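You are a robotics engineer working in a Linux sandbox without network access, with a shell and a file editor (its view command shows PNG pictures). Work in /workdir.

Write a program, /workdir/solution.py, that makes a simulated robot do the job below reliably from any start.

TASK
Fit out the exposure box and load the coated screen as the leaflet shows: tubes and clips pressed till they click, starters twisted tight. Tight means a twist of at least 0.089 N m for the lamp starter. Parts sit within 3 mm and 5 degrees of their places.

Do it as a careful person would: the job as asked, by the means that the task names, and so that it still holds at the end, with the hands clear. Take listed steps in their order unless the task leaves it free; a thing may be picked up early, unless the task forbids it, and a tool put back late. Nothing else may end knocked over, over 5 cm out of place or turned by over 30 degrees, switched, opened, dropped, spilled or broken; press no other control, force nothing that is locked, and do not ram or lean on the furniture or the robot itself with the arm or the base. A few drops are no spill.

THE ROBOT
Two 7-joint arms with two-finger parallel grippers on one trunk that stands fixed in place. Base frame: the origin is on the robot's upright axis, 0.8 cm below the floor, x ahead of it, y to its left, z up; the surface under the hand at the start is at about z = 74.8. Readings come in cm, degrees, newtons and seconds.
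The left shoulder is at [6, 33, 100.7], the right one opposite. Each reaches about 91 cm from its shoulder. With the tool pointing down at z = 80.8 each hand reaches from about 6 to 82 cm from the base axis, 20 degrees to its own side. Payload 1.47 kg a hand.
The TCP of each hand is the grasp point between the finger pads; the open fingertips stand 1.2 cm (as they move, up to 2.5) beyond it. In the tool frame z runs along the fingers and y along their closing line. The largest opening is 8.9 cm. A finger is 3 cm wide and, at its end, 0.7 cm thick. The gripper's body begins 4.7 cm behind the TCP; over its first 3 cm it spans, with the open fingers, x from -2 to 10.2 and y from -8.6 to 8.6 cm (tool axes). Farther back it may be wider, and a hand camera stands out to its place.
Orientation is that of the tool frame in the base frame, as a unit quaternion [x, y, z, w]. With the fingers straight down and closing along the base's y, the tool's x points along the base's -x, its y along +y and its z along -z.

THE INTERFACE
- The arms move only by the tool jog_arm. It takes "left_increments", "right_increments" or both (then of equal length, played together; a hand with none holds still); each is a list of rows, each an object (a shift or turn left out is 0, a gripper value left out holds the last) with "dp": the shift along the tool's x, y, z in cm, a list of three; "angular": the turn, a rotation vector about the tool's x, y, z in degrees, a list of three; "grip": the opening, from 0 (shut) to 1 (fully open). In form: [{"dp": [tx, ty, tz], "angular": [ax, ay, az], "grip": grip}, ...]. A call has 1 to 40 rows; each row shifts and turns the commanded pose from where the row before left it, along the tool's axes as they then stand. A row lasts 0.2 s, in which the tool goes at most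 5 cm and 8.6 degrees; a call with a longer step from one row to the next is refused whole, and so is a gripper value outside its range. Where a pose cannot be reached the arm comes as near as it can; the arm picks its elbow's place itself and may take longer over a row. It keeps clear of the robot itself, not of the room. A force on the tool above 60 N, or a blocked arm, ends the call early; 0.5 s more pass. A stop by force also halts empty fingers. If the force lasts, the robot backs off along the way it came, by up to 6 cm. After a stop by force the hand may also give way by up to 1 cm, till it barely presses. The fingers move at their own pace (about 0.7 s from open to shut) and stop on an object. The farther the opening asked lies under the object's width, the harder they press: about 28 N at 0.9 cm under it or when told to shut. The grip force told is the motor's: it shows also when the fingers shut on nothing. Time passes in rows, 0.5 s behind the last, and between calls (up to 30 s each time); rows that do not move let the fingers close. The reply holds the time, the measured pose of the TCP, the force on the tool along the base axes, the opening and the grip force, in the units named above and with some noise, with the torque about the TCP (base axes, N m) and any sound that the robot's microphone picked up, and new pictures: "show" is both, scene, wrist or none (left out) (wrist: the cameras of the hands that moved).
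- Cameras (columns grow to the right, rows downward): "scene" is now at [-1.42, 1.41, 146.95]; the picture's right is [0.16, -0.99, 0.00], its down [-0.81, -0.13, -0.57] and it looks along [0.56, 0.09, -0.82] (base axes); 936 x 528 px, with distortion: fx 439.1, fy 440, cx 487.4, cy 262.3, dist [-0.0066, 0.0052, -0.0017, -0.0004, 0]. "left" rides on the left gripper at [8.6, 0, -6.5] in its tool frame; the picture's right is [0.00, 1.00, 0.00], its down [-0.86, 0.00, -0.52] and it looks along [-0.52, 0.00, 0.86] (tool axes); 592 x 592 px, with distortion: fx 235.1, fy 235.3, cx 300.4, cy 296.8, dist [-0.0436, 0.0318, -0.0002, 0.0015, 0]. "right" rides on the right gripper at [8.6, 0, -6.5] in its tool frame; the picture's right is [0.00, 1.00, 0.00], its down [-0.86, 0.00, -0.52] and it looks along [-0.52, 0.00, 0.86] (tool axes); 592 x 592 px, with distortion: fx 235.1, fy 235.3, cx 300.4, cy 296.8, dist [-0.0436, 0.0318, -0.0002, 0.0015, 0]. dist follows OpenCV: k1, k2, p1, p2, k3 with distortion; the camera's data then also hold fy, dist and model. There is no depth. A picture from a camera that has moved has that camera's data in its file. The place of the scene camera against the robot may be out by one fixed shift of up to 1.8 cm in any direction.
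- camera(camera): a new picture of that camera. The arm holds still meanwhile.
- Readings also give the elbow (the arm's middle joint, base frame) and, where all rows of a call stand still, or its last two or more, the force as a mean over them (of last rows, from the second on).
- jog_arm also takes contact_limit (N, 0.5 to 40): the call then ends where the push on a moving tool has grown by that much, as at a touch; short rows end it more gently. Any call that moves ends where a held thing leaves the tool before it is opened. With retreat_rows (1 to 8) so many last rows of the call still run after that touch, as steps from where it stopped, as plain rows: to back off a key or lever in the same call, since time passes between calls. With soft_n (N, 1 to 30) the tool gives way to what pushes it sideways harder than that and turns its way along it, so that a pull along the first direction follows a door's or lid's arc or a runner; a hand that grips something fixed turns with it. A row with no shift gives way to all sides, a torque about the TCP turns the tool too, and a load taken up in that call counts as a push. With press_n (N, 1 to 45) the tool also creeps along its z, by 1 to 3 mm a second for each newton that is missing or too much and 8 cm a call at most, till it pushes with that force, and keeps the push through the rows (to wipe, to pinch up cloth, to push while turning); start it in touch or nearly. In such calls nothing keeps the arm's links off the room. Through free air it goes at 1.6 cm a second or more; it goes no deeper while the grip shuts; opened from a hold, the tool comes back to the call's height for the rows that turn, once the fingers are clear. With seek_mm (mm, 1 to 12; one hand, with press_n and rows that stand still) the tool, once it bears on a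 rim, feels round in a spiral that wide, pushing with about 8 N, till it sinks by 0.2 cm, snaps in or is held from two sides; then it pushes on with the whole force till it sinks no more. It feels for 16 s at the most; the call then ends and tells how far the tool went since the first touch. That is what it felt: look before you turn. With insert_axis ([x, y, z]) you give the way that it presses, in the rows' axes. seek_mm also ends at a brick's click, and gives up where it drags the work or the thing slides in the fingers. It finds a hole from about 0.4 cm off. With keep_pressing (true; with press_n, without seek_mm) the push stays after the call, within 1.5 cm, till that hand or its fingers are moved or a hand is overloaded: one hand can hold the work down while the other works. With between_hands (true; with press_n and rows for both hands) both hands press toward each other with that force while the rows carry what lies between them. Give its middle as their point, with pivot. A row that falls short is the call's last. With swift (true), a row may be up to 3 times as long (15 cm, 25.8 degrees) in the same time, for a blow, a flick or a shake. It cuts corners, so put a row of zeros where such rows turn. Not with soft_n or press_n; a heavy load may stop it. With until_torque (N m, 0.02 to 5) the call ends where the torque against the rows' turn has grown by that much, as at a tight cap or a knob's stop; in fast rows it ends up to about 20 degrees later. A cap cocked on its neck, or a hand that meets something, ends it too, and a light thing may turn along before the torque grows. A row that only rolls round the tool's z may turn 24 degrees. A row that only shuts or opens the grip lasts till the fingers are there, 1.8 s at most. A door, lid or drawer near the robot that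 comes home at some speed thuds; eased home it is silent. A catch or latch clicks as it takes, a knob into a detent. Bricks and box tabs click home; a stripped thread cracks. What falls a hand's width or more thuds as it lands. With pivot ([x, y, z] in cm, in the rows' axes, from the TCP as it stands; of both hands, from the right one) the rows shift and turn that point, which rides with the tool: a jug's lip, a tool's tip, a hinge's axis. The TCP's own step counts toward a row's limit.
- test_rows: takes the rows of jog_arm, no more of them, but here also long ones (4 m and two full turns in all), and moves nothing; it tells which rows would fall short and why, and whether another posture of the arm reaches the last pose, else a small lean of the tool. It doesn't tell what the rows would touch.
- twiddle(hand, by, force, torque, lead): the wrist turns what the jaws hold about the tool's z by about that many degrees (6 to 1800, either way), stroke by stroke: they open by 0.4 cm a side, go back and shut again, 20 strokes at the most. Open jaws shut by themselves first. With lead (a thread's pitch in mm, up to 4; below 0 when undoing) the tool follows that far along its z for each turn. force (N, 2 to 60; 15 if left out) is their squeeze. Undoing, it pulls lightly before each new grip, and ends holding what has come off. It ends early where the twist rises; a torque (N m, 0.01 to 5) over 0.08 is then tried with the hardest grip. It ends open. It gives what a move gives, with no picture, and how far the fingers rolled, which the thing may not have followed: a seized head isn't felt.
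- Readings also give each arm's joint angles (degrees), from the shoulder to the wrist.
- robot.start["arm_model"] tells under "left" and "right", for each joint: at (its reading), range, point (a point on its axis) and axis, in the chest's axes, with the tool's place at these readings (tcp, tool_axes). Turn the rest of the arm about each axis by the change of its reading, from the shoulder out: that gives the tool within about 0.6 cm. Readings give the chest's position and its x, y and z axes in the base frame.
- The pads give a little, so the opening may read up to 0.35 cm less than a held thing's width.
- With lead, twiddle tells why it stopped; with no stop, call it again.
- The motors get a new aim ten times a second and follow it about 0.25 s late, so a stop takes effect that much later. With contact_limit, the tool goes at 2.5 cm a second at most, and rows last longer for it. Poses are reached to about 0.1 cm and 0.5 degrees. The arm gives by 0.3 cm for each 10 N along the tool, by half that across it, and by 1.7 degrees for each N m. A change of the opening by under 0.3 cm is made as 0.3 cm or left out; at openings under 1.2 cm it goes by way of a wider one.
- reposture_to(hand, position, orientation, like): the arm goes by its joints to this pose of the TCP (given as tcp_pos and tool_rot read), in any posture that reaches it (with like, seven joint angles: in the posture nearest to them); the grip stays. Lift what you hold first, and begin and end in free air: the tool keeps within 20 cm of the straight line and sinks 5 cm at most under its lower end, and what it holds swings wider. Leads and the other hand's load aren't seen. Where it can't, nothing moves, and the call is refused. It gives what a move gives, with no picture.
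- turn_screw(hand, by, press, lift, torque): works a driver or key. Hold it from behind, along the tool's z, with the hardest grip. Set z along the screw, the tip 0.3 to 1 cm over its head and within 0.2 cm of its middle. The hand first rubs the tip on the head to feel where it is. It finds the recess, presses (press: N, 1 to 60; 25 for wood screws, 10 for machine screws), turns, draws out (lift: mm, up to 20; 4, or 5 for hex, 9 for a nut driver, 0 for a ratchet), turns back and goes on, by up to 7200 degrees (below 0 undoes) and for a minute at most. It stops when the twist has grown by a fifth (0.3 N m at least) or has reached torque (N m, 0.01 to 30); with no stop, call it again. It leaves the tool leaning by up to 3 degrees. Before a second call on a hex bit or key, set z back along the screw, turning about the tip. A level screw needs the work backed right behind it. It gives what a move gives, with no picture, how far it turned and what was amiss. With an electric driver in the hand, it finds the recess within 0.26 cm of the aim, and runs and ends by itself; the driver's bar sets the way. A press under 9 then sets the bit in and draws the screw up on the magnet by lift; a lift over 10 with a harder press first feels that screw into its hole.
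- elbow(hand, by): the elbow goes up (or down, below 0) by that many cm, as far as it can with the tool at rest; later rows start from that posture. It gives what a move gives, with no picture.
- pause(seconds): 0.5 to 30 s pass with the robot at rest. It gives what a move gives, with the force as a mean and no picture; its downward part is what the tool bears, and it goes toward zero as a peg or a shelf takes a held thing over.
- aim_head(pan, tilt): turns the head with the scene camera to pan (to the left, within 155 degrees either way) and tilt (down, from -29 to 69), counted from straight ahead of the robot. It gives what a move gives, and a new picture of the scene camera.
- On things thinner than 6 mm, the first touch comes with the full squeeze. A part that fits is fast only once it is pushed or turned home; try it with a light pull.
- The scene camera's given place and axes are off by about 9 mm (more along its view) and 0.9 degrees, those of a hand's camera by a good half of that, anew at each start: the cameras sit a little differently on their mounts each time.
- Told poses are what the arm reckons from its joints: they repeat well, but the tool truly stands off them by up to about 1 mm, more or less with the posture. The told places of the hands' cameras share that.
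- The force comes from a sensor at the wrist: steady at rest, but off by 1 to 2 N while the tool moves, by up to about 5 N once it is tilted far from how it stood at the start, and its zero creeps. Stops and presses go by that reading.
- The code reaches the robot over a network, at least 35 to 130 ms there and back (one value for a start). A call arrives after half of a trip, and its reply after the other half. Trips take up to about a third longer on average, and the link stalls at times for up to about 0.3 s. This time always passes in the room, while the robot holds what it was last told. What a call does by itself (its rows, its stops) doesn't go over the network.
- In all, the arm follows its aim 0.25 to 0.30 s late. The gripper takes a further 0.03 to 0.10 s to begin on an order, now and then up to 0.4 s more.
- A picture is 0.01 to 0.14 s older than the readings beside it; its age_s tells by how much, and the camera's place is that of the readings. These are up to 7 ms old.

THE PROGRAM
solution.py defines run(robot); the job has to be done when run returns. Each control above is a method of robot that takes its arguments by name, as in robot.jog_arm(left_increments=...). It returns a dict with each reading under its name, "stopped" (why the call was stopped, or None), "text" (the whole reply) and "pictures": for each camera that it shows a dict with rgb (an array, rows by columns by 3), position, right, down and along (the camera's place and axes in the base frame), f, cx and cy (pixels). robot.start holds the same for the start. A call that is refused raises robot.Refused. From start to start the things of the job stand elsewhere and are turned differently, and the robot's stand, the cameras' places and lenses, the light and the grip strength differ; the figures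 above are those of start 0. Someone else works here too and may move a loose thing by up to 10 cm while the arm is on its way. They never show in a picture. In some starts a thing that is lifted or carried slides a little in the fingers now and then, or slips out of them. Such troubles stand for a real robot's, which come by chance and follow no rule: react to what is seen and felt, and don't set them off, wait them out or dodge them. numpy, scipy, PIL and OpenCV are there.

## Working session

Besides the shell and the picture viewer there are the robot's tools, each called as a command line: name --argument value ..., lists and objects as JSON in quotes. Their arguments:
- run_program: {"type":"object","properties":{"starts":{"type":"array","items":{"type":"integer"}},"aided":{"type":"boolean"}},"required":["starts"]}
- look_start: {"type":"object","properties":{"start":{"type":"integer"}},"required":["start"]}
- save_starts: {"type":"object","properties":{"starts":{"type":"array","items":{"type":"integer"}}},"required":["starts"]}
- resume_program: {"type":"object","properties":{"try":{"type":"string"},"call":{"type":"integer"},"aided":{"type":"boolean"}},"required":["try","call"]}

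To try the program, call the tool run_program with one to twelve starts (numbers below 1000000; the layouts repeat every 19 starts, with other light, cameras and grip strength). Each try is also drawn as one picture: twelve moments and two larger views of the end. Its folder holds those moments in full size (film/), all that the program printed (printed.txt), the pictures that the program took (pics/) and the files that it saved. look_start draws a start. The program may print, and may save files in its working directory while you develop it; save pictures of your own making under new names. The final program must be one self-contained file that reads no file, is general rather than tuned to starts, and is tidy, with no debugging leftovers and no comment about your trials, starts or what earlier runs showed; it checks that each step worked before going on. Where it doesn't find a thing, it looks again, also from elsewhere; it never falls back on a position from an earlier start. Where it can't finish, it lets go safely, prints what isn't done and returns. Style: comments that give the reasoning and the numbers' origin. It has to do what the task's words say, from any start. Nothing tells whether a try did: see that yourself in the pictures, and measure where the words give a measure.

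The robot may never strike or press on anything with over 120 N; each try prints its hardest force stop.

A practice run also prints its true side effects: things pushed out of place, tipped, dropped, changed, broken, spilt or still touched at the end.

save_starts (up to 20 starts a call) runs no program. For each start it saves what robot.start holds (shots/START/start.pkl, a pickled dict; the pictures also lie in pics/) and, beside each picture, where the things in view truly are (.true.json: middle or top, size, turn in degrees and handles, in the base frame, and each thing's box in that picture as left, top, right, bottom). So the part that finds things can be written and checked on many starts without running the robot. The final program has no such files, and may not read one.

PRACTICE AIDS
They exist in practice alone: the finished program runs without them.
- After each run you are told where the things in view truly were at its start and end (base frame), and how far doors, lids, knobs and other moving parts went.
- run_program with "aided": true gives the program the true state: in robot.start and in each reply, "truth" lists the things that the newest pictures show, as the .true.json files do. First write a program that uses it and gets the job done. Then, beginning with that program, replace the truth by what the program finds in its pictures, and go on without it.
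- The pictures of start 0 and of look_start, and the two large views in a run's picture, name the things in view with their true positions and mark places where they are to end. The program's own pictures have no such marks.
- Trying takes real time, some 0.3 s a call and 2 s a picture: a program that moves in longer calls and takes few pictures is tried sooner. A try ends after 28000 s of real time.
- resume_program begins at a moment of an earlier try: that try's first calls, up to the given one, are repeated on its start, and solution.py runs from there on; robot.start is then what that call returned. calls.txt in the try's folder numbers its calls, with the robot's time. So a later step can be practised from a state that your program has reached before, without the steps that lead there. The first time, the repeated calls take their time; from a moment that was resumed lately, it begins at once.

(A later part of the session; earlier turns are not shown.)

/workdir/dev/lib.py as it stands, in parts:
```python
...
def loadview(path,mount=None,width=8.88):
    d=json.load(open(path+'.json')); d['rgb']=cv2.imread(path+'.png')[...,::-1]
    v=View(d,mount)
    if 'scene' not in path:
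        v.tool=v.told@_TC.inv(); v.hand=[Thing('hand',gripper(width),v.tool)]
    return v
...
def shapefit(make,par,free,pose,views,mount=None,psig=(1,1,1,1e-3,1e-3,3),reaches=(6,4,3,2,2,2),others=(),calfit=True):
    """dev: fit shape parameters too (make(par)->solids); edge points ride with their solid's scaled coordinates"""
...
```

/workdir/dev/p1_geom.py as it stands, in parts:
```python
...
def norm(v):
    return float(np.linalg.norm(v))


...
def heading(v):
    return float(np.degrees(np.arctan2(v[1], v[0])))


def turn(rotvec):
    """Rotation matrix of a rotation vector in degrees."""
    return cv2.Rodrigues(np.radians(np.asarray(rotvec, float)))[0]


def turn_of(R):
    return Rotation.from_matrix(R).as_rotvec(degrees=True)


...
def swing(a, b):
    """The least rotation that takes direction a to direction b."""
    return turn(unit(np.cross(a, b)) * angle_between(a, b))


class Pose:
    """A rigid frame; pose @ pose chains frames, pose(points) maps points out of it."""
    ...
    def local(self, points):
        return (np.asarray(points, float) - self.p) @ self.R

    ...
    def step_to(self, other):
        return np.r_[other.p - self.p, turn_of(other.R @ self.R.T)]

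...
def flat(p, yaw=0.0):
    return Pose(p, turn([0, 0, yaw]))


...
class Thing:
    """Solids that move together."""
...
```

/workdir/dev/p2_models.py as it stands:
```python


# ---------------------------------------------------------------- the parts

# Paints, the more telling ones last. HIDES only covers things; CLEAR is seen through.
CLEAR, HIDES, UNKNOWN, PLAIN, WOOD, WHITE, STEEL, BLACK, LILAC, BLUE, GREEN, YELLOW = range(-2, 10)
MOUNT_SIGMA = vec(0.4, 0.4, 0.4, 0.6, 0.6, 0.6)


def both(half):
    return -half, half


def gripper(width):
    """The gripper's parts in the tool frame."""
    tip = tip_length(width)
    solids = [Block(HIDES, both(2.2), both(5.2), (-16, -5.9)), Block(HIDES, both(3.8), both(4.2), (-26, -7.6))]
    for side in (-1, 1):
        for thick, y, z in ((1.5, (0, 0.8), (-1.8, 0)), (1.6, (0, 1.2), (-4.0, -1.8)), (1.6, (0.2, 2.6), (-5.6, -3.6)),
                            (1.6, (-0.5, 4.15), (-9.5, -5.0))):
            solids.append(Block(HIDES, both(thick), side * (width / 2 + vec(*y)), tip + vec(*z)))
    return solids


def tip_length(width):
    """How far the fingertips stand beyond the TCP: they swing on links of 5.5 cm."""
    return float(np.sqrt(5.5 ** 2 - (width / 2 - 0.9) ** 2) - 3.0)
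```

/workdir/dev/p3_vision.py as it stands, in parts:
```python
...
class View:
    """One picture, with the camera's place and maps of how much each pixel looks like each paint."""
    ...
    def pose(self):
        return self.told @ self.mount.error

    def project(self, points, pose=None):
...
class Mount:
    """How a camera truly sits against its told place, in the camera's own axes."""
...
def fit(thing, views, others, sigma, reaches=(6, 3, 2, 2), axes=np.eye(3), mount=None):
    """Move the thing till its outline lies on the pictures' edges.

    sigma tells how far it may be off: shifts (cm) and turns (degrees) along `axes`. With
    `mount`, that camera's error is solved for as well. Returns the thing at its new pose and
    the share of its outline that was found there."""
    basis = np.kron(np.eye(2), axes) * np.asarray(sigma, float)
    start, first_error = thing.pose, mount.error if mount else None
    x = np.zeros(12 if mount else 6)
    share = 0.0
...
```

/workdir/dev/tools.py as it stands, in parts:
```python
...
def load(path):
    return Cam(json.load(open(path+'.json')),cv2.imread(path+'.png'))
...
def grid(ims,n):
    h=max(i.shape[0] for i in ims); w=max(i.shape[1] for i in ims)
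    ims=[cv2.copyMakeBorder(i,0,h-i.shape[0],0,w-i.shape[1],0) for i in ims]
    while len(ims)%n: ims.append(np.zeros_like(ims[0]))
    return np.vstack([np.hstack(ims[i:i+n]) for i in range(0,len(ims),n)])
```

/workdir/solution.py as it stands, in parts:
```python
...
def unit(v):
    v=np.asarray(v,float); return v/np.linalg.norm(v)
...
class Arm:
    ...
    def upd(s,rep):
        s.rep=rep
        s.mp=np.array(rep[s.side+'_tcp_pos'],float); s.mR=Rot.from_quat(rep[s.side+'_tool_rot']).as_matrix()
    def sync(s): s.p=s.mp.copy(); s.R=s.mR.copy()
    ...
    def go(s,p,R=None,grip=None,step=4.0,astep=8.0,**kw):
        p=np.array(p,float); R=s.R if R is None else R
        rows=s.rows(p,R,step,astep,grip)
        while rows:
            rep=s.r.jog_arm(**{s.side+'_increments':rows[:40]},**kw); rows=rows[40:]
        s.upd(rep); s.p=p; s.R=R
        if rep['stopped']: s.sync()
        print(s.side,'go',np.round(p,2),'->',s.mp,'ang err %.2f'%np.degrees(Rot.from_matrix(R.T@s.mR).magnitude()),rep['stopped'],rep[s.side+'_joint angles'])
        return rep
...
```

View /workdir/tmp/a.png

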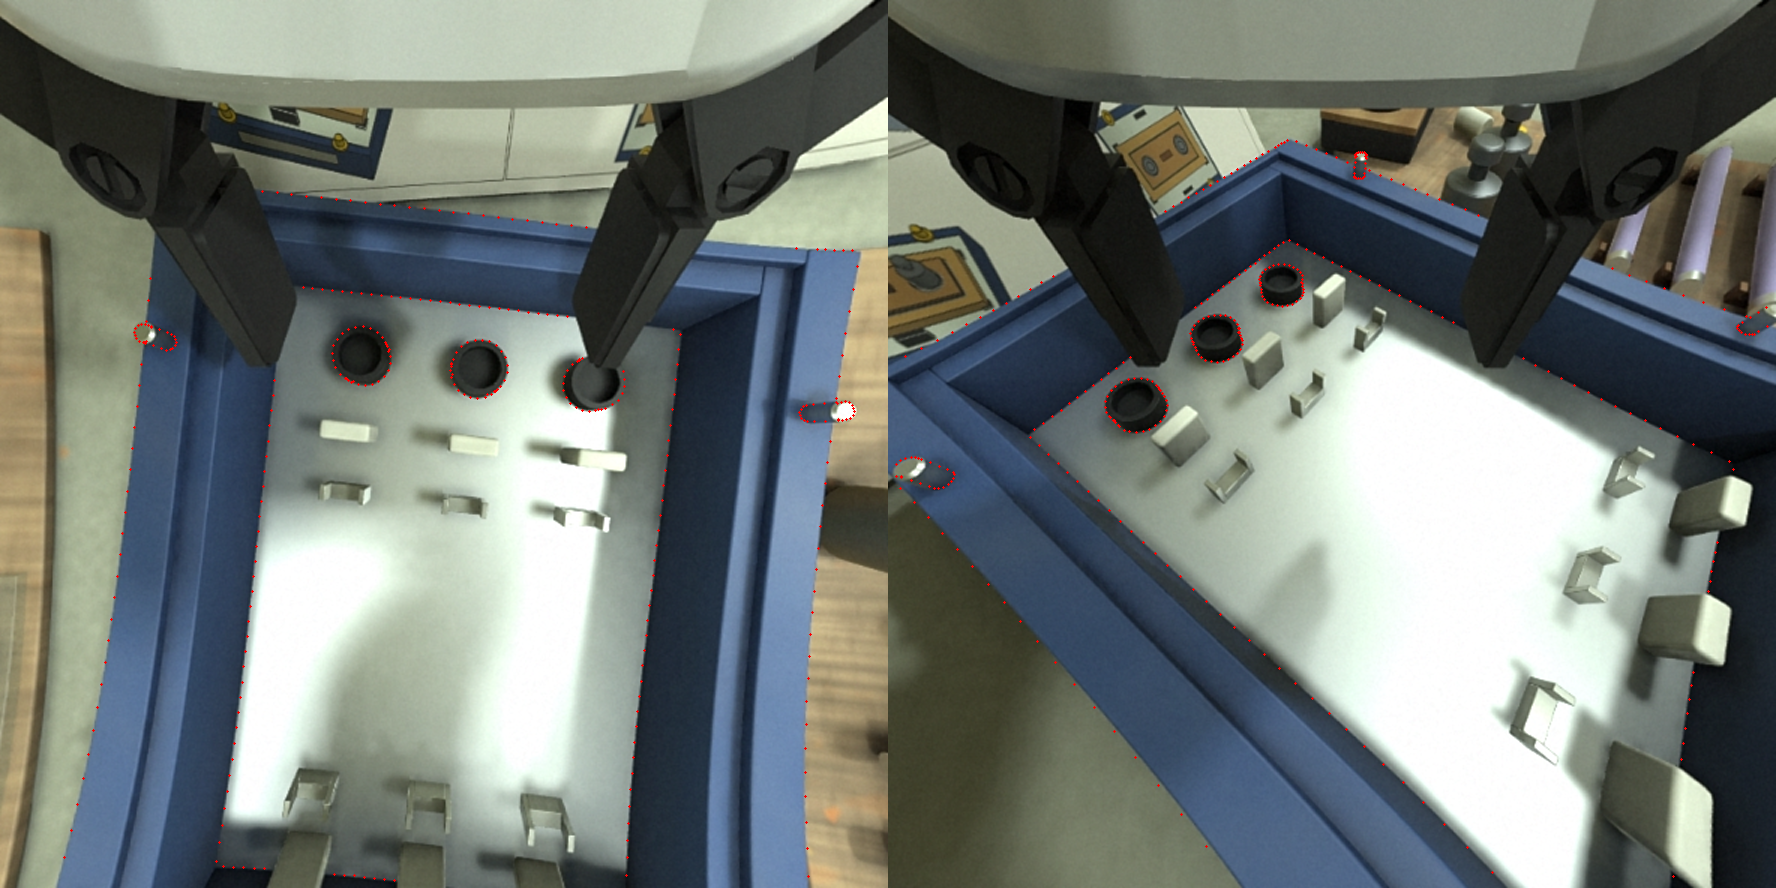

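```bash
cd /workdir; ls dev
cat > /tmp/m2.py <<'EOF'
import sys; sys.path.insert(0,'dev')
from lib import *
m=Mount(); a,b,c,d=pickle.load(open('tmp/cal3.pkl','rb')); m.error=Pose(a,b); B=Pose(c,d)
V=[loadview(f'runs/003_start0/pics/{i:03d}_left',m) for i in (30,32,35,37,39,42,44,46,49)]
def ortho(v,c,z,w,h,res=0.0125):
    xs=np.arange(-w/2,w/2,res)+c[0]; ys=c[1]-np.arange(-h/2,h/2,res)
    P=np.stack(np.broadcast_arrays(xs[None],ys[:,None],z),-1)
    im=cv2.remap(v.rgb[...,::-1],v.project(B(P)).astype(np.float32),None,cv2.INTER_CUBIC).clip(0,255).astype(np.uint8).copy()
    for k in np.arange(np.ceil(xs[0]*2)/2,xs[-1],0.5):
        u=int((k-xs[0])/res); cv2.line(im,(u,0),(u,14),(0,0,255)); 
        if k%1==0: cv2.putText(im,'%g'%k,(u-8,28),0,0.5,(0,0,255))
    for k in np.arange(np.ceil(ys[-1]*2)/2,ys[0],0.5):
        u=int((ys[0]-k)/res); cv2.line(im,(0,u),(14,u),(0,0,255)); 
        if k%1==0: cv2.putText(im,'%g'%k,(16,u+5),0,0.5,(0,0,255))
    return im
for v in V: print(B.local(v.pose.p))
ims=[ortho(V[i],c,z,7,4) for i,c in ((1,(6.7,0)),(3,(6.7,0)),(2,(-12.7,0)),(4,(-12.7,0))) for z in (1.7,3.2,4.2)]
cv2.imwrite('tmp/a.png',grid(ims,3))
EOF
python3 /tmp/m2.py
```

```text
base.py
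lib.py
p1_geom.py
p2_models.py
p3_vision.py
tools.py
[-0.29  1.89 30.93]
[ 8.21  1.75 20.98]
[-8.88  1.85 21.05]
[-2.14  0.55 18.52]
[-17.37   0.92  19.9 ]
[-2.3   8.84 18.7 ]
[-17.56   3.64  19.43]
[-1.94 -5.92 20.96]
[ 1.25 -3.41 19.58]
```

View /workdir/tmp/a.png

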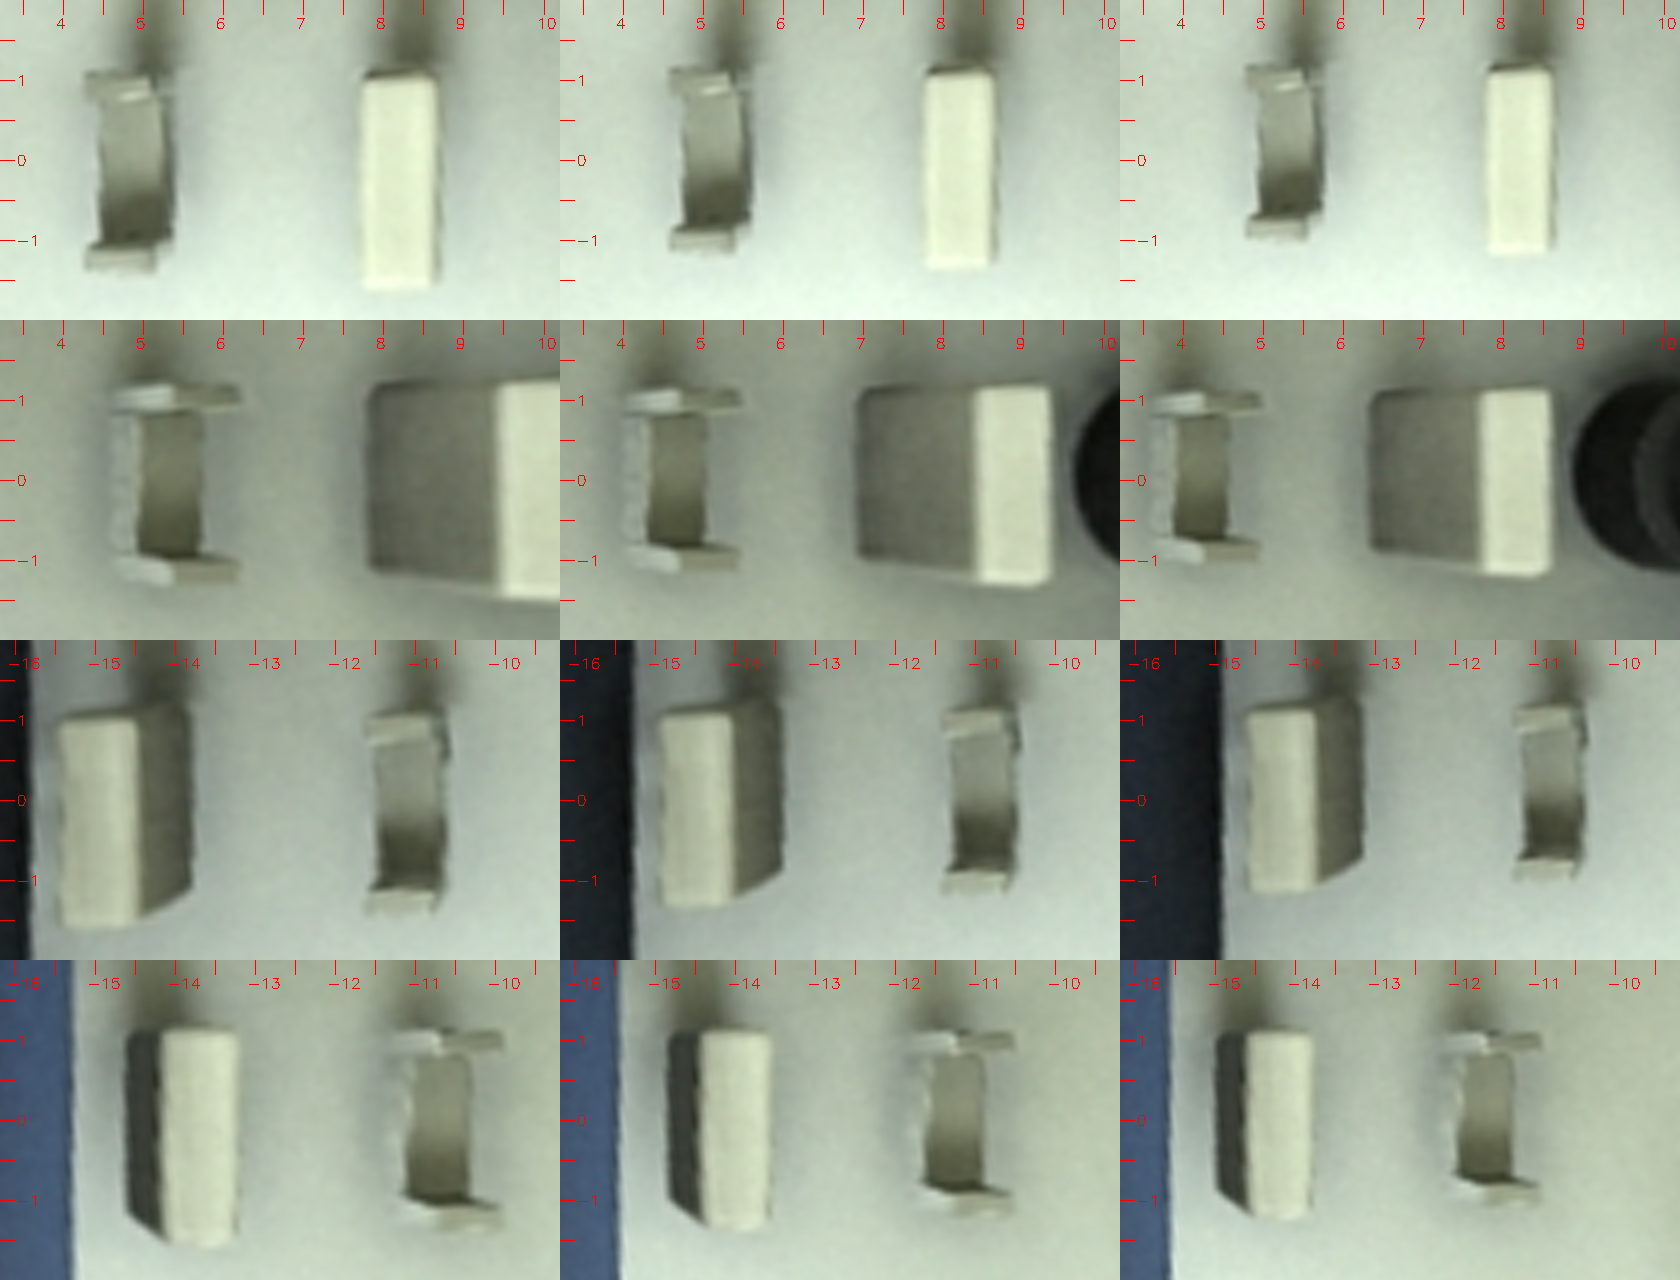

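```bash
cd /workdir
cat > /tmp/r.py <<'EOF'
import sys; sys.path.insert(0,'dev')
from lib import *
def d(p): return '%d/%d'%(np.hypot(p[0]-6,p[1]-33),np.hypot(p[0]-6,p[1]+33))
for s in range(19):
    T=json.load(open(f'shots/{s}/pics/000_scene.true.json'))['things']
    g=lambda n:[x for x in T if x['name'].endswith(n)]
    B=flat(g('box')[0]['centre'],g('box')[0]['yaw'])
    print(s,'tube',*[d(x['centre']) for x in g('tube')],'>',*[d(B([-3,y,0])) for y in(-6.2,6.2)],'| st',*[d(x['centre']) for x in g('starter')],'>',*[d(B([12.2,y,0])) for y in(-6.2,6.2)],
      '| cl',*[d(x['centre']) for x in g('clip')],'>',*[d(B([x,y,0])) for x in (-11,11) for y in(-13.1,13.1)],'| w',*[d(x['centre']) for x in g('weight')],'pad',d(g('pad')[0]['centre']),'>',d(B.p),'scr',d(g('screen')[0]['centre']))
EOF
python3 /tmp/r.py
```

```text
0 tube 49/31 52/34 54/38 > 40/61 38/72 | st 70/51 54/47 57/45 > 55/70 53/80 | cl 60/40 67/39 66/47 80/48 > 36/51 31/75 56/64 52/85 | w 55/54 60/50 pad 79/60 > 41/68 scr 69/115
1 tube 54/33 56/37 59/41 > 37/67 49/74 | st 55/52 59/49 60/46 > 43/55 54/63 | cl 47/48 72/43 74/54 82/53 > 29/71 56/85 37/52 60/69 | w 69/70 66/54 pad 83/66 > 44/68 scr 76/119
2 tube 51/46 55/49 59/53 > 61/89 60/79 | st 49/60 62/61 63/56 > 46/81 45/70 | cl 68/54 63/40 72/60 85/57 > 70/99 68/79 49/88 47/65 | w 66/69 69/64 pad 79/71 > 57/82 scr 86/126
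3 tube 60/39 64/42 68/46 > 63/80 62/69 | st 66/57 70/55 72/52 > 48/75 46/63 | cl 76/49 79/43 81/55 89/50 > 72/90 70/68 51/82 48/57 | w 73/62 79/59 pad 87/66 > 59/73 scr 85/119
4 tube 72/31 75/36 79/40 > 66/57 61/66 | st 73/50 79/48 83/46 > 80/70 76/77 | cl 62/38 93/48 91/52 107/59 > 62/47 52/66 81/66 74/81 | w 81/55 86/53 pad 99/66 > 66/64 scr 79/102
5 tube 58/33 61/36 65/40 > 60/76 62/66 | st 63/52 67/49 69/46 > 45/68 47/57 | cl 73/43 72/30 77/48 82/47 > 68/86 71/68 46/75 51/52 | w 69/56 72/53 pad 93/65 > 57/69 scr 87/119
6 tube 56/39 59/43 62/47 > 43/71 55/79 | st 61/58 64/57 66/55 > 48/59 59/68 | cl 69/51 73/41 75/56 84/51 > 36/75 62/89 41/56 65/74 | w 67/63 71/59 pad 89/72 > 50/73 scr 84/126
7 tube 64/35 67/40 70/44 > 48/64 59/73 | st 66/30 69/52 73/50 > 55/54 66/65 | cl 66/54 84/46 86/57 100/67 > 38/66 64/84 49/50 71/71 | w 71/59 78/57 pad 85/66 > 54/67 scr 67/106
8 tube 59/34 61/38 64/42 > 40/66 52/73 | st 51/46 65/50 68/48 > 46/54 57/63 | cl 72/46 79/45 81/57 83/51 > 32/69 58/84 40/50 63/69 | w 72/62 72/55 pad 89/71 > 47/67 scr 71/111
9 tube 57/41 59/45 62/50 > 37/70 49/79 | st 57/59 59/55 65/56 > 46/60 55/71 | cl 69/54 73/44 74/62 86/61 > 28/71 53/89 40/55 61/78 | w 62/65 66/62 pad 83/81 > 44/72 scr 69/121
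10 tube 55/41 58/45 61/50 > 39/72 51/80 | st 57/65 62/58 65/55 > 45/61 56/71 | cl 70/54 78/55 74/60 92/65 > 31/74 57/91 39/57 62/77 | w 64/65 69/62 pad 78/70 > 46/74 scr 74/120
11 tube 56/41 58/46 60/50 > 34/70 46/79 | st 55/60 58/56 63/56 > 42/59 52/70 | cl 75/63 71/42 74/56 89/61 > 25/71 51/89 36/55 57/76 | w 58/66 66/63 pad 81/78 > 41/72 scr 58/111
12 tube 64/24 66/29 69/33 > 59/66 63/57 | st 65/44 69/41 73/39 > 44/56 51/46 | cl 77/38 82/38 83/49 90/48 > 65/76 74/60 43/63 56/42 | w 70/49 76/46 pad 94/61 > 58/59 scr 76/105
13 tube 65/34 68/38 71/43 > 54/68 66/76 | st 86/51 72/51 76/50 > 59/57 70/66 | cl 79/47 82/41 84/54 96/56 > 46/70 72/87 53/53 76/73 | w 78/65 79/55 pad 97/71 > 61/70 scr 76/111
14 tube 52/48 56/52 59/56 > 45/81 57/89 | st 58/67 60/64 63/62 > 48/70 60/80 | cl 67/59 71/54 72/65 76/65 > 38/83 64/100 41/66 66/86 | w 64/72 67/68 pad 84/84 > 51/83 scr 82/131
15 tube 66/34 68/39 71/43 > 56/63 52/71 | st 82/53 71/51 76/50 > 70/75 67/82 | cl 79/48 84/48 89/59 97/62 > 53/52 43/72 72/70 65/86 | w 73/64 78/56 pad 94/71 > 57/69 scr 69/104
16 tube 50/38 53/42 56/46 > 38/67 37/78 | st 52/57 55/54 59/52 > 53/76 52/86 | cl 63/50 72/52 68/56 82/56 > 32/57 31/81 53/70 52/91 | w 56/66 62/60 pad 78/74 > 40/74 scr 64/114
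17 tube 61/42 63/46 65/51 > 47/68 42/75 | st 79/64 64/58 66/55 > 61/81 56/88 | cl 75/58 78/49 54/55 91/69 > 46/58 32/74 63/78 53/91 | w 70/75 71/63 pad 83/80 > 47/74 scr 67/117
18 tube 55/34 57/39 60/43 > 39/70 51/78 | st 52/54 59/51 63/49 > 45/59 56/68 | cl 68/47 70/36 72/53 83/52 > 31/73 57/89 39/55 62/74 | w 62/62 68/56 pad 82/65 > 46/72 scr 75/122
```

```bash
cd /workdir
cat > dev/p4_arm.py <<'EOF'


# ---------------------------------------------------------------- the arms

DOWN = np.diag([-1.0, 1.0, -1.0])  # fingers down, closing along y, the camera looking along +x
FULL_OPENING = 8.9
ROW_SHIFT, ROW_TURN = 4.0, 8.0  # a little under a row's limits of 5 cm and 8.6 degrees


class Trouble(Exception):
    """A step did not work out."""


def aimed(p, yaw, lean=(0, 0)):
    """Tool pose with its camera facing `yaw`, leant by a turn about its level x and y axes."""
    return Pose(p, turn([0, 0, yaw]) @ turn([lean[0], lean[1], 0]) @ DOWN)


def yaw_and_lean(pose):
    """The inverse of aimed()."""
    lean = swing(-UP, pose.axis)
    yaw = heading(lean.T @ -pose.R[:, 0])
    return yaw, (turn([0, 0, -yaw]) @ turn_of(lean))[:2]


class Arm:
    """One arm: its kinematics, its latest readings and its moves."""

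    def __init__(self, robot, side):
        self.robot, self.side = robot, side
        model, start = robot.start["arm_model"][side], robot.start
        chest = Pose(start["chest position"], np.array(start["chest axes"], float).T)
        self.points, self.axes = chest(model["point"]), unit(model["axis"]) @ chest.R.T
        self.zero, self.limits = vec(*model["at"]), np.array(model["range"], float)
        self.tool = chest @ Pose(model["tcp"], np.array(model["tool_axes"], float).T)
        self.shoulder = self.points[0]
        self.sign = 1 if side == "left" else -1  # the arms mirror each other
        self.mount = Mount()
        self.read(start)

    def read(self, reply):
        side = self.side
        self.pose = Pose(reply[side + "_tcp_pos"], Rotation.from_quat(reply[side + "_tool_rot"]).as_matrix())
        self.force, self.moment = vec(*reply[side + "_force"]), vec(*reply[side + "_moment"])
        self.width, self.joints = reply[side + "_grip_width"], vec(*reply[side + "_joint angles"])
        self.text = reply["text"]
        return reply

    # -- kinematics, for many postures at once

    def chain(self, joints):
        """The joints' points and axes and the tool's place and axes."""
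        n = len(joints)
        R, shift = np.tile(np.eye(3), (n, 1, 1)), np.zeros((n, 3))
        points, axes = np.empty((n, 7, 3)), np.empty((n, 7, 3))
        for j, angle in enumerate(np.radians(joints - self.zero).T):
            points[:, j], axes[:, j] = R @ self.points[j] + shift, R @ self.axes[j]
            K = np.cross(np.eye(3), self.axes[j])
            R = R @ (np.eye(3) + np.sin(angle)[:, None, None] * K + (1 - np.cos(angle))[:, None, None] * (K @ K))
            shift = points[:, j] - R @ self.points[j]
        return points, axes, R @ self.tool.p + shift, R @ self.tool.R

    def bearing(self, pose):
        """The camera's yaw counted from the arm's outward direction, 0 to 360 degrees.

        The last joint is at its stop near 0 and 360, so no move may cross there."""
        return (yaw_and_lean(pose)[0] - heading(pose.p - self.shoulder)) % 360

    def solve(self, poses):
        """Elbow-up joint angles for each pose, and how many degrees each has to spare."""
        goal, frame = np.array([p.p for p in poses]), np.array([p.R for p in poses])
        joints = np.tile(vec(0, 15, 0, 95, 0, 75, 0), (len(poses), 1))
        out = goal - 20 * frame[:, :, 2] - self.shoulder
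        joints[:, 0] = -self.sign * np.degrees(np.arctan2(out[:, 1], out[:, 0]))
        joints[:, 6] = [self.sign * (self.bearing(p) - 180) for p in poses]
        free = [0, 1, 3, 4, 5, 6]  # the third joint stays at 0, which keeps the elbow up
        for _ in range(14):
            points, axes, p, R = self.chain(joints)
            spin = 0.5 * np.cross(R, frame, axis=1).sum(2)
            miss = np.c_[goal - p, 30 * spin]  # a radian counts as 30 cm
            J = np.concatenate([np.cross(axes, p[:, None] - points), 30 * axes], 2)[:, free]
            step = np.degrees(np.linalg.solve(J @ J.transpose(0, 2, 1) + 0.5 * np.eye(6), J @ miss[..., None])[..., 0])
            joints[:, free] += step / np.maximum(np.abs(step).max(1, keepdims=True) / 25, 1)
        spare = np.minimum(joints - self.limits[:, 0], self.limits[:, 1] - joints).min(1) - 12
        # The elbow is straight at 23 degrees and the wrist at 0; both are kept well bent.
        spare = np.minimum(spare, np.minimum(joints[:, 3] - 42, joints[:, 5] - 18))
        return joints, np.where(np.linalg.norm(miss, axis=1) < 0.2, spare, -90.0)

    # -- moves

    def rows(self, poses, shift=ROW_SHIFT, turning=ROW_TURN):
        """Rows that lead from where the tool is through the poses."""
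        rows, last = [], self.pose
        for pose in poses:
            way, spin = pose.p - last.p, turn_of(last.R.T @ pose.R)
            n = int(max(norm(way) / shift, norm(spin) / turning)) + 1
            for k in range(n):
                axes = last.R @ turn(spin * k / n)
                rows.append({"dp": (way @ axes / n).tolist(), "angular": (spin / n).tolist()})
            last = pose
        return rows

    def jog(self, rows, **options):
        for k in range(0, len(rows), 40):
            reply = self.read(self.robot.jog_arm(**{self.side + "_increments": rows[k:k + 40]}, **options))
            if reply["stopped"]:
                break
        return reply

    def go(self, *poses, shift=ROW_SHIFT, turning=ROW_TURN, opening=None, **options):
        rows = self.rows(poses, shift, turning)
        if opening is not None:
            rows[0]["grip"] = min(opening / FULL_OPENING, 1.0)
        return self.jog(rows, **options)

    def grip(self, opening):
        return self.jog([{"grip": float(np.clip(opening / FULL_OPENING, 0, 1))}])

    def reposture(self, pose):
        """Go there by the joints, ending with the elbow up."""
        self.read(self.robot.reposture_to(hand=self.side, position=pose.p.tolist(),
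                                          orientation=Rotation.from_matrix(pose.R).as_quat().tolist(),
                                          like=self.solve([pose])[0][0].tolist()))

    def route(self, start, goal):
        """Poses that swing round the shoulder from start to goal without crossing the wrist's stop."""
        ends = []
        for pose in (start, goal):
            out = pose.p - self.shoulder
            ends.append(vec(norm(out[:2]), heading(out), pose.p[2], self.bearing(pose), *yaw_and_lean(pose)[1]))
        change = ends[1] - ends[0]
        n = int(max(norm(goal.p - start.p) / 3.6, norm([change[1] + change[3], *change[4:]]) / 7.6)) + 1
        poses = []
        for share in np.arange(1, n + 1) / n:
            radius, azimuth, z, bearing, *lean = ends[0] + share * change
            p = self.shoulder + turn([0, 0, azimuth]) @ vec(radius, 0, 0)
            poses.append(aimed([p[0], p[1], z], azimuth + bearing, lean))
        return poses

    def look(self):
        picture = self.read(self.robot.camera(camera=self.side))["pictures"][self.side]
        return View(picture, self.mount, [Thing("hand", gripper(self.width), self.pose)])
EOF
cat > dev/build.sh <<'EOF'
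#!/bin/bash
# usage: build.sh [extra file]  -> solution.py
cd /workdir; cat dev/p[0-9]*_*.py $1 > solution.py; python3 -m py_compile solution.py && wc -l solution.py
EOF
chmod +x dev/build.sh
cat > dev/x_survey.py <<'EOF'

np.set_printoptions(linewidth=200,precision=2,suppress=True)
def run(robot):
    L,R=Arm(robot,'left'),Arm(robot,'right')
    def mv(a,pose,**k):
        q,sp=a.solve([pose])
        if sp[0]<0: print('skip',pose.p,q,sp); return False
        r=a.go(*a.route(a.pose,pose),**k)
        print(a.side[0],pose.p,'err',pose.step_to(a.pose),'q',a.joints.round(),'ik',q[0].round(),r['stopped']); return True
    def look(a):
        r=robot.camera(camera=a.side); 
    R.reposture(aimed([8,-68,108],90)); print(R.text)
    L.reposture(aimed([8,68,108],-90)); print(L.joints,R.joints)
    robot.camera(camera='scene')
    print(robot.test_rows(left_increments=[{'dp':[0,0,10]},{'dp':[0,90,0]}]))
    B=flat([46.5,22,74.8],-6)
    for a,home in ((L,L.pose),(R,R.pose)):
        az=heading(B.p-a.shoulder)
        for z,back,bs in ((26,6,(40,110,180,250,320)),(16,5,(320,230,140,50))):
            for b in bs:
                c=B.p if a is L else B.p-9*unit((B.p-a.shoulder)*[1,1,0])
                if mv(a,aimed(c+[0,0,z]-turn([0,0,az+b])@[back,0,0],az+b)): look(a)
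        if a is L:
            for k in range(3):
                a.go(aimed(B.p+[0,0,16],az+50)); print('again',aimed(B.p+[0,0,16],az+50).step_to(a.pose))
            for c,zs in (([35.3,63,75],(20,10)),([58,60,75],(20,12))):
                az=heading(c-a.shoulder)
                for z in zs:
                    for b in (40,130,220,310):
                        if mv(a,aimed(vec(*c)+[0,0,z]-turn([0,0,az+b])@[5,0,0],az+b)): look(a)
            mv(a,aimed([40,60,105],az+180)); mv(a,home)
    a=R
    for c,zs in (([42,-13,75],(20,11)),([60,-17,75],(14,))):
        az=heading(c-a.shoulder)
        for z in zs:
            for b in (40,130,220,310):
                if mv(a,aimed(vec(*c)+[0,0,z]-turn([0,0,az+b])@[5,0,0],az+b)): look(a)
    # the right hand as the left camera sees it
    mv(R,aimed([45,-5,100],180))
    mv(L,aimed([45,22,104],-90,(0,-50)))
    for w in (8.9,4.45,2.2):
        R.grip(w); print(w,R.width); look(L)
    mv(R,aimed([45,-5,100],90)); look(L); R.grip(8.9); look(L)
    print(R.text)
EOF
dev/build.sh dev/x_survey.py
```

```text
610 solution.py
```

run_program --starts '[0]'

```text
start 0: the program ran to its end; ended at 204 s after 114 calls; force stops 0; side effects: none; picture: runs/004_start0/film.png
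truly, at the start (base frame, cm): exposure box middle [46.5, 22.0, 78.7], turned -6.0 degrees; acrylic pane middle [35.3, 63.0, 77.0], turned -90.0 degrees; coated screen middle [67.6, 64.8, 76.5], turned 40.0 degrees; pressure pad middle [65.3, -19.4, 78.2], turned 102.0 degrees; steel weight middle [50.3, -0.9, 78.6], turned 90.0 degrees; steel weight middle [50.3, -8.9, 78.6], turned 90.0 degrees; lamp tube middle [28.7, -11.3, 76.7], turned -90.0 degrees; lamp tube middle [33.4, -11.3, 76.7], turned -90.0 degrees; lamp tube middle [38.1, -11.3, 76.7], turned -90.0 degrees; lamp starter middle [55.2, -17.6, 76.5], turned 155.0 degrees; lamp starter middle [44.1, -5.3, 77.2], turned 90.0 degrees; lamp starter middle [45.1, -9.1, 76.5], turned -77.0 degrees; pane clip middle [42.7, -15.7, 76.4], turned 90.0 degrees; pane clip middle [44.0, -22.9, 76.4], turned 90.0 degrees; pane clip middle [50.6, -16.6, 76.4], turned 90.0 degrees; pane clip middle [54.7, -31.6, 75.8], turned -8.0 degrees
truly, at the end (base frame, cm): exposure box middle [46.5, 22.0, 78.7], turned -6.0 degrees; acrylic pane middle [35.3, 63.0, 77.0], turned -90.0 degrees; coated screen middle [67.6, 64.8, 76.5], turned 40.0 degrees; pressure pad middle [65.3, -19.4, 78.2], turned 102.0 degrees; steel weight middle [50.3, -0.9, 78.6], turned 90.0 degrees; steel weight middle [50.3, -8.9, 78.6], turned 90.0 degrees; lamp tube middle [28.7, -11.3, 76.7], turned -90.0 degrees; lamp tube middle [33.4, -11.3, 76.7], turned -90.0 degrees; lamp tube middle [38.1, -11.3, 76.7], turned -90.0 degrees; lamp starter middle [55.2, -17.6, 76.5], turned 155.0 degrees; lamp starter middle [44.1, -5.3, 77.2], turned 90.0 degrees; lamp starter middle [45.1, -9.1, 76.5], turned -77.0 degrees; pane clip middle [42.7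, -15.7, 76.4], turned 90.0 degrees; pane clip middle [44.0, -22.9, 76.4], turned 90.0 degrees; pane clip middle [50.6, -16.6, 76.4], turned 90.0 degrees; pane clip middle [54.7, -31.6, 75.8], turned -8.0 degrees
. -43.  78. 142.  50.  61.  98.] ik [ 24.  -9.   0. 146.   0.  43. 135.] None
r [ 46.67 -14.79  86.  ] err [ 0.   -0.02 -0.01 -0.09  0.13  0.34] q [-79. -21. 101. 130.  28.  50.  24.] ik [ 24.   4.   0. 131.   0.  45.  45.] None
r [43.79 -8.33 86.  ] err [-0.09  0.14  0.06 -0.09 -0.06  0.18] q [-86. -11. 118. 130.  13.  46. -46.] ik [ 33.   5.   0. 130.   0.  45. -36.] None
r [ 37.33 -11.21  86.  ] err [ 0.03  0.    0.    0.2  -0.15  0.09] q [ -84.   15.  119.  144.  -18.   45. -110.] ik [  35.   -7.    0.  144.    0.   43. -124.] None
r [ 57.24 -21.17  89.  ] err [ 0.01 -0.22  0.05  0.05  0.16 -0.44] q [-105.  -41.  105.  108.   44.   67.  108.] ik [ 13.  15.   0. 111.   0.  54. 137.] None
r [ 64.17 -19.76  89.  ] err [-0.03  0.02  0.1  -0.14 -0.08  0.4 ] q [-128.  -40.  128.   90.   33.   67.   26.] ik [13. 28.  0. 92.  0. 60. 46.] None
r [ 62.76 -12.83  89.  ] err [-0.02 -0.04 -0.01 -0.1  -0.05 -0.19] q [-132.  -35.  143.   89.   22.   64.  -50.] ik [ 20.  29.   0.  90.   0.  61. -37.] None
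r [ 55.83 -14.24  89.  ] err [ 0.1   0.1  -0.08  0.33 -0.1  -0.21] q [-133.  -19.  151.  109.   11.   55. -133.] ik [  21.   16.    0.  109.    0.   54. -126.] None
r [ 45.  -5. 100.] err [ 0.02  0.01  0.05 -0.11  0.11  0.11] q [-95.  -2. 130. 110.   1.  69.  35.] ik [ 36.   1.   0. 110.   0.  69.  36.] None
l [ 45.  22. 104.] err [ 0.15  0.04 -0.01 -0.01  0.15 -0.07] q [ 17. -14. -24. 129.  45.  77.  67.] ik [-10. -13.   0. 129.  50.  81.  64.] None
8.9 8.88
4.45 4.41
2.2 2.19
r [ 45.  -5. 100.] err [-0.03 -0.03  0.02 -0.16  0.   -0.16] q [-86.  -2. 121. 110.   1.  69. 125.] ik [ 36.   1.   0. 110.   0.  69. 126.] None
time_s: 204.4
left_tcp_pos: [45.19, 22.11, 104.0]
left_tool_rot: [0.641, 0.641, -0.299, 0.299]
left_force: [0.8, 0.3, 0.5]
left_mean force: [0.86, 0.41, 0.55]
left_moment: [0.03, 0.07, -0.1]
left_grip_width: 8.88
left_grip_force: 0.1
left_joint angles: [16.6, -14.1, -24.2, 129.1, 45.4, 76.6, 67.1]
left_elbow: [4.21, 35.79, 130.3]
right_tcp_pos: [44.97, -5.04, 100.02]
right_tool_rot: [-0.706, 0.708, -0.001, -0.001]
right_force: [-0.2, 0.1, -0.4]
right_mean force: [-0.14, -0.07, -0.23]
right_moment: [-0.01, -0.03, 0.0]
right_grip_width: 8.88
right_grip_force: 0.1
right_joint angles: [-85.5, -1.6, 120.6, 110.5, 1.3, 68.8, 124.8]
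right_elbow: [10.19, -29.2, 129.92]
right joints allow a turn about the tool's z of: [50.0, -300.0]
chest position: [-0.0, 0.01, 100.69]
chest axes: [[1.0, 0.0, 0.0], [0.0, 1.0, 0.0], [0.0, 0.0, 1.0]]
head pan, tilt: [9.1, 55.6]
```

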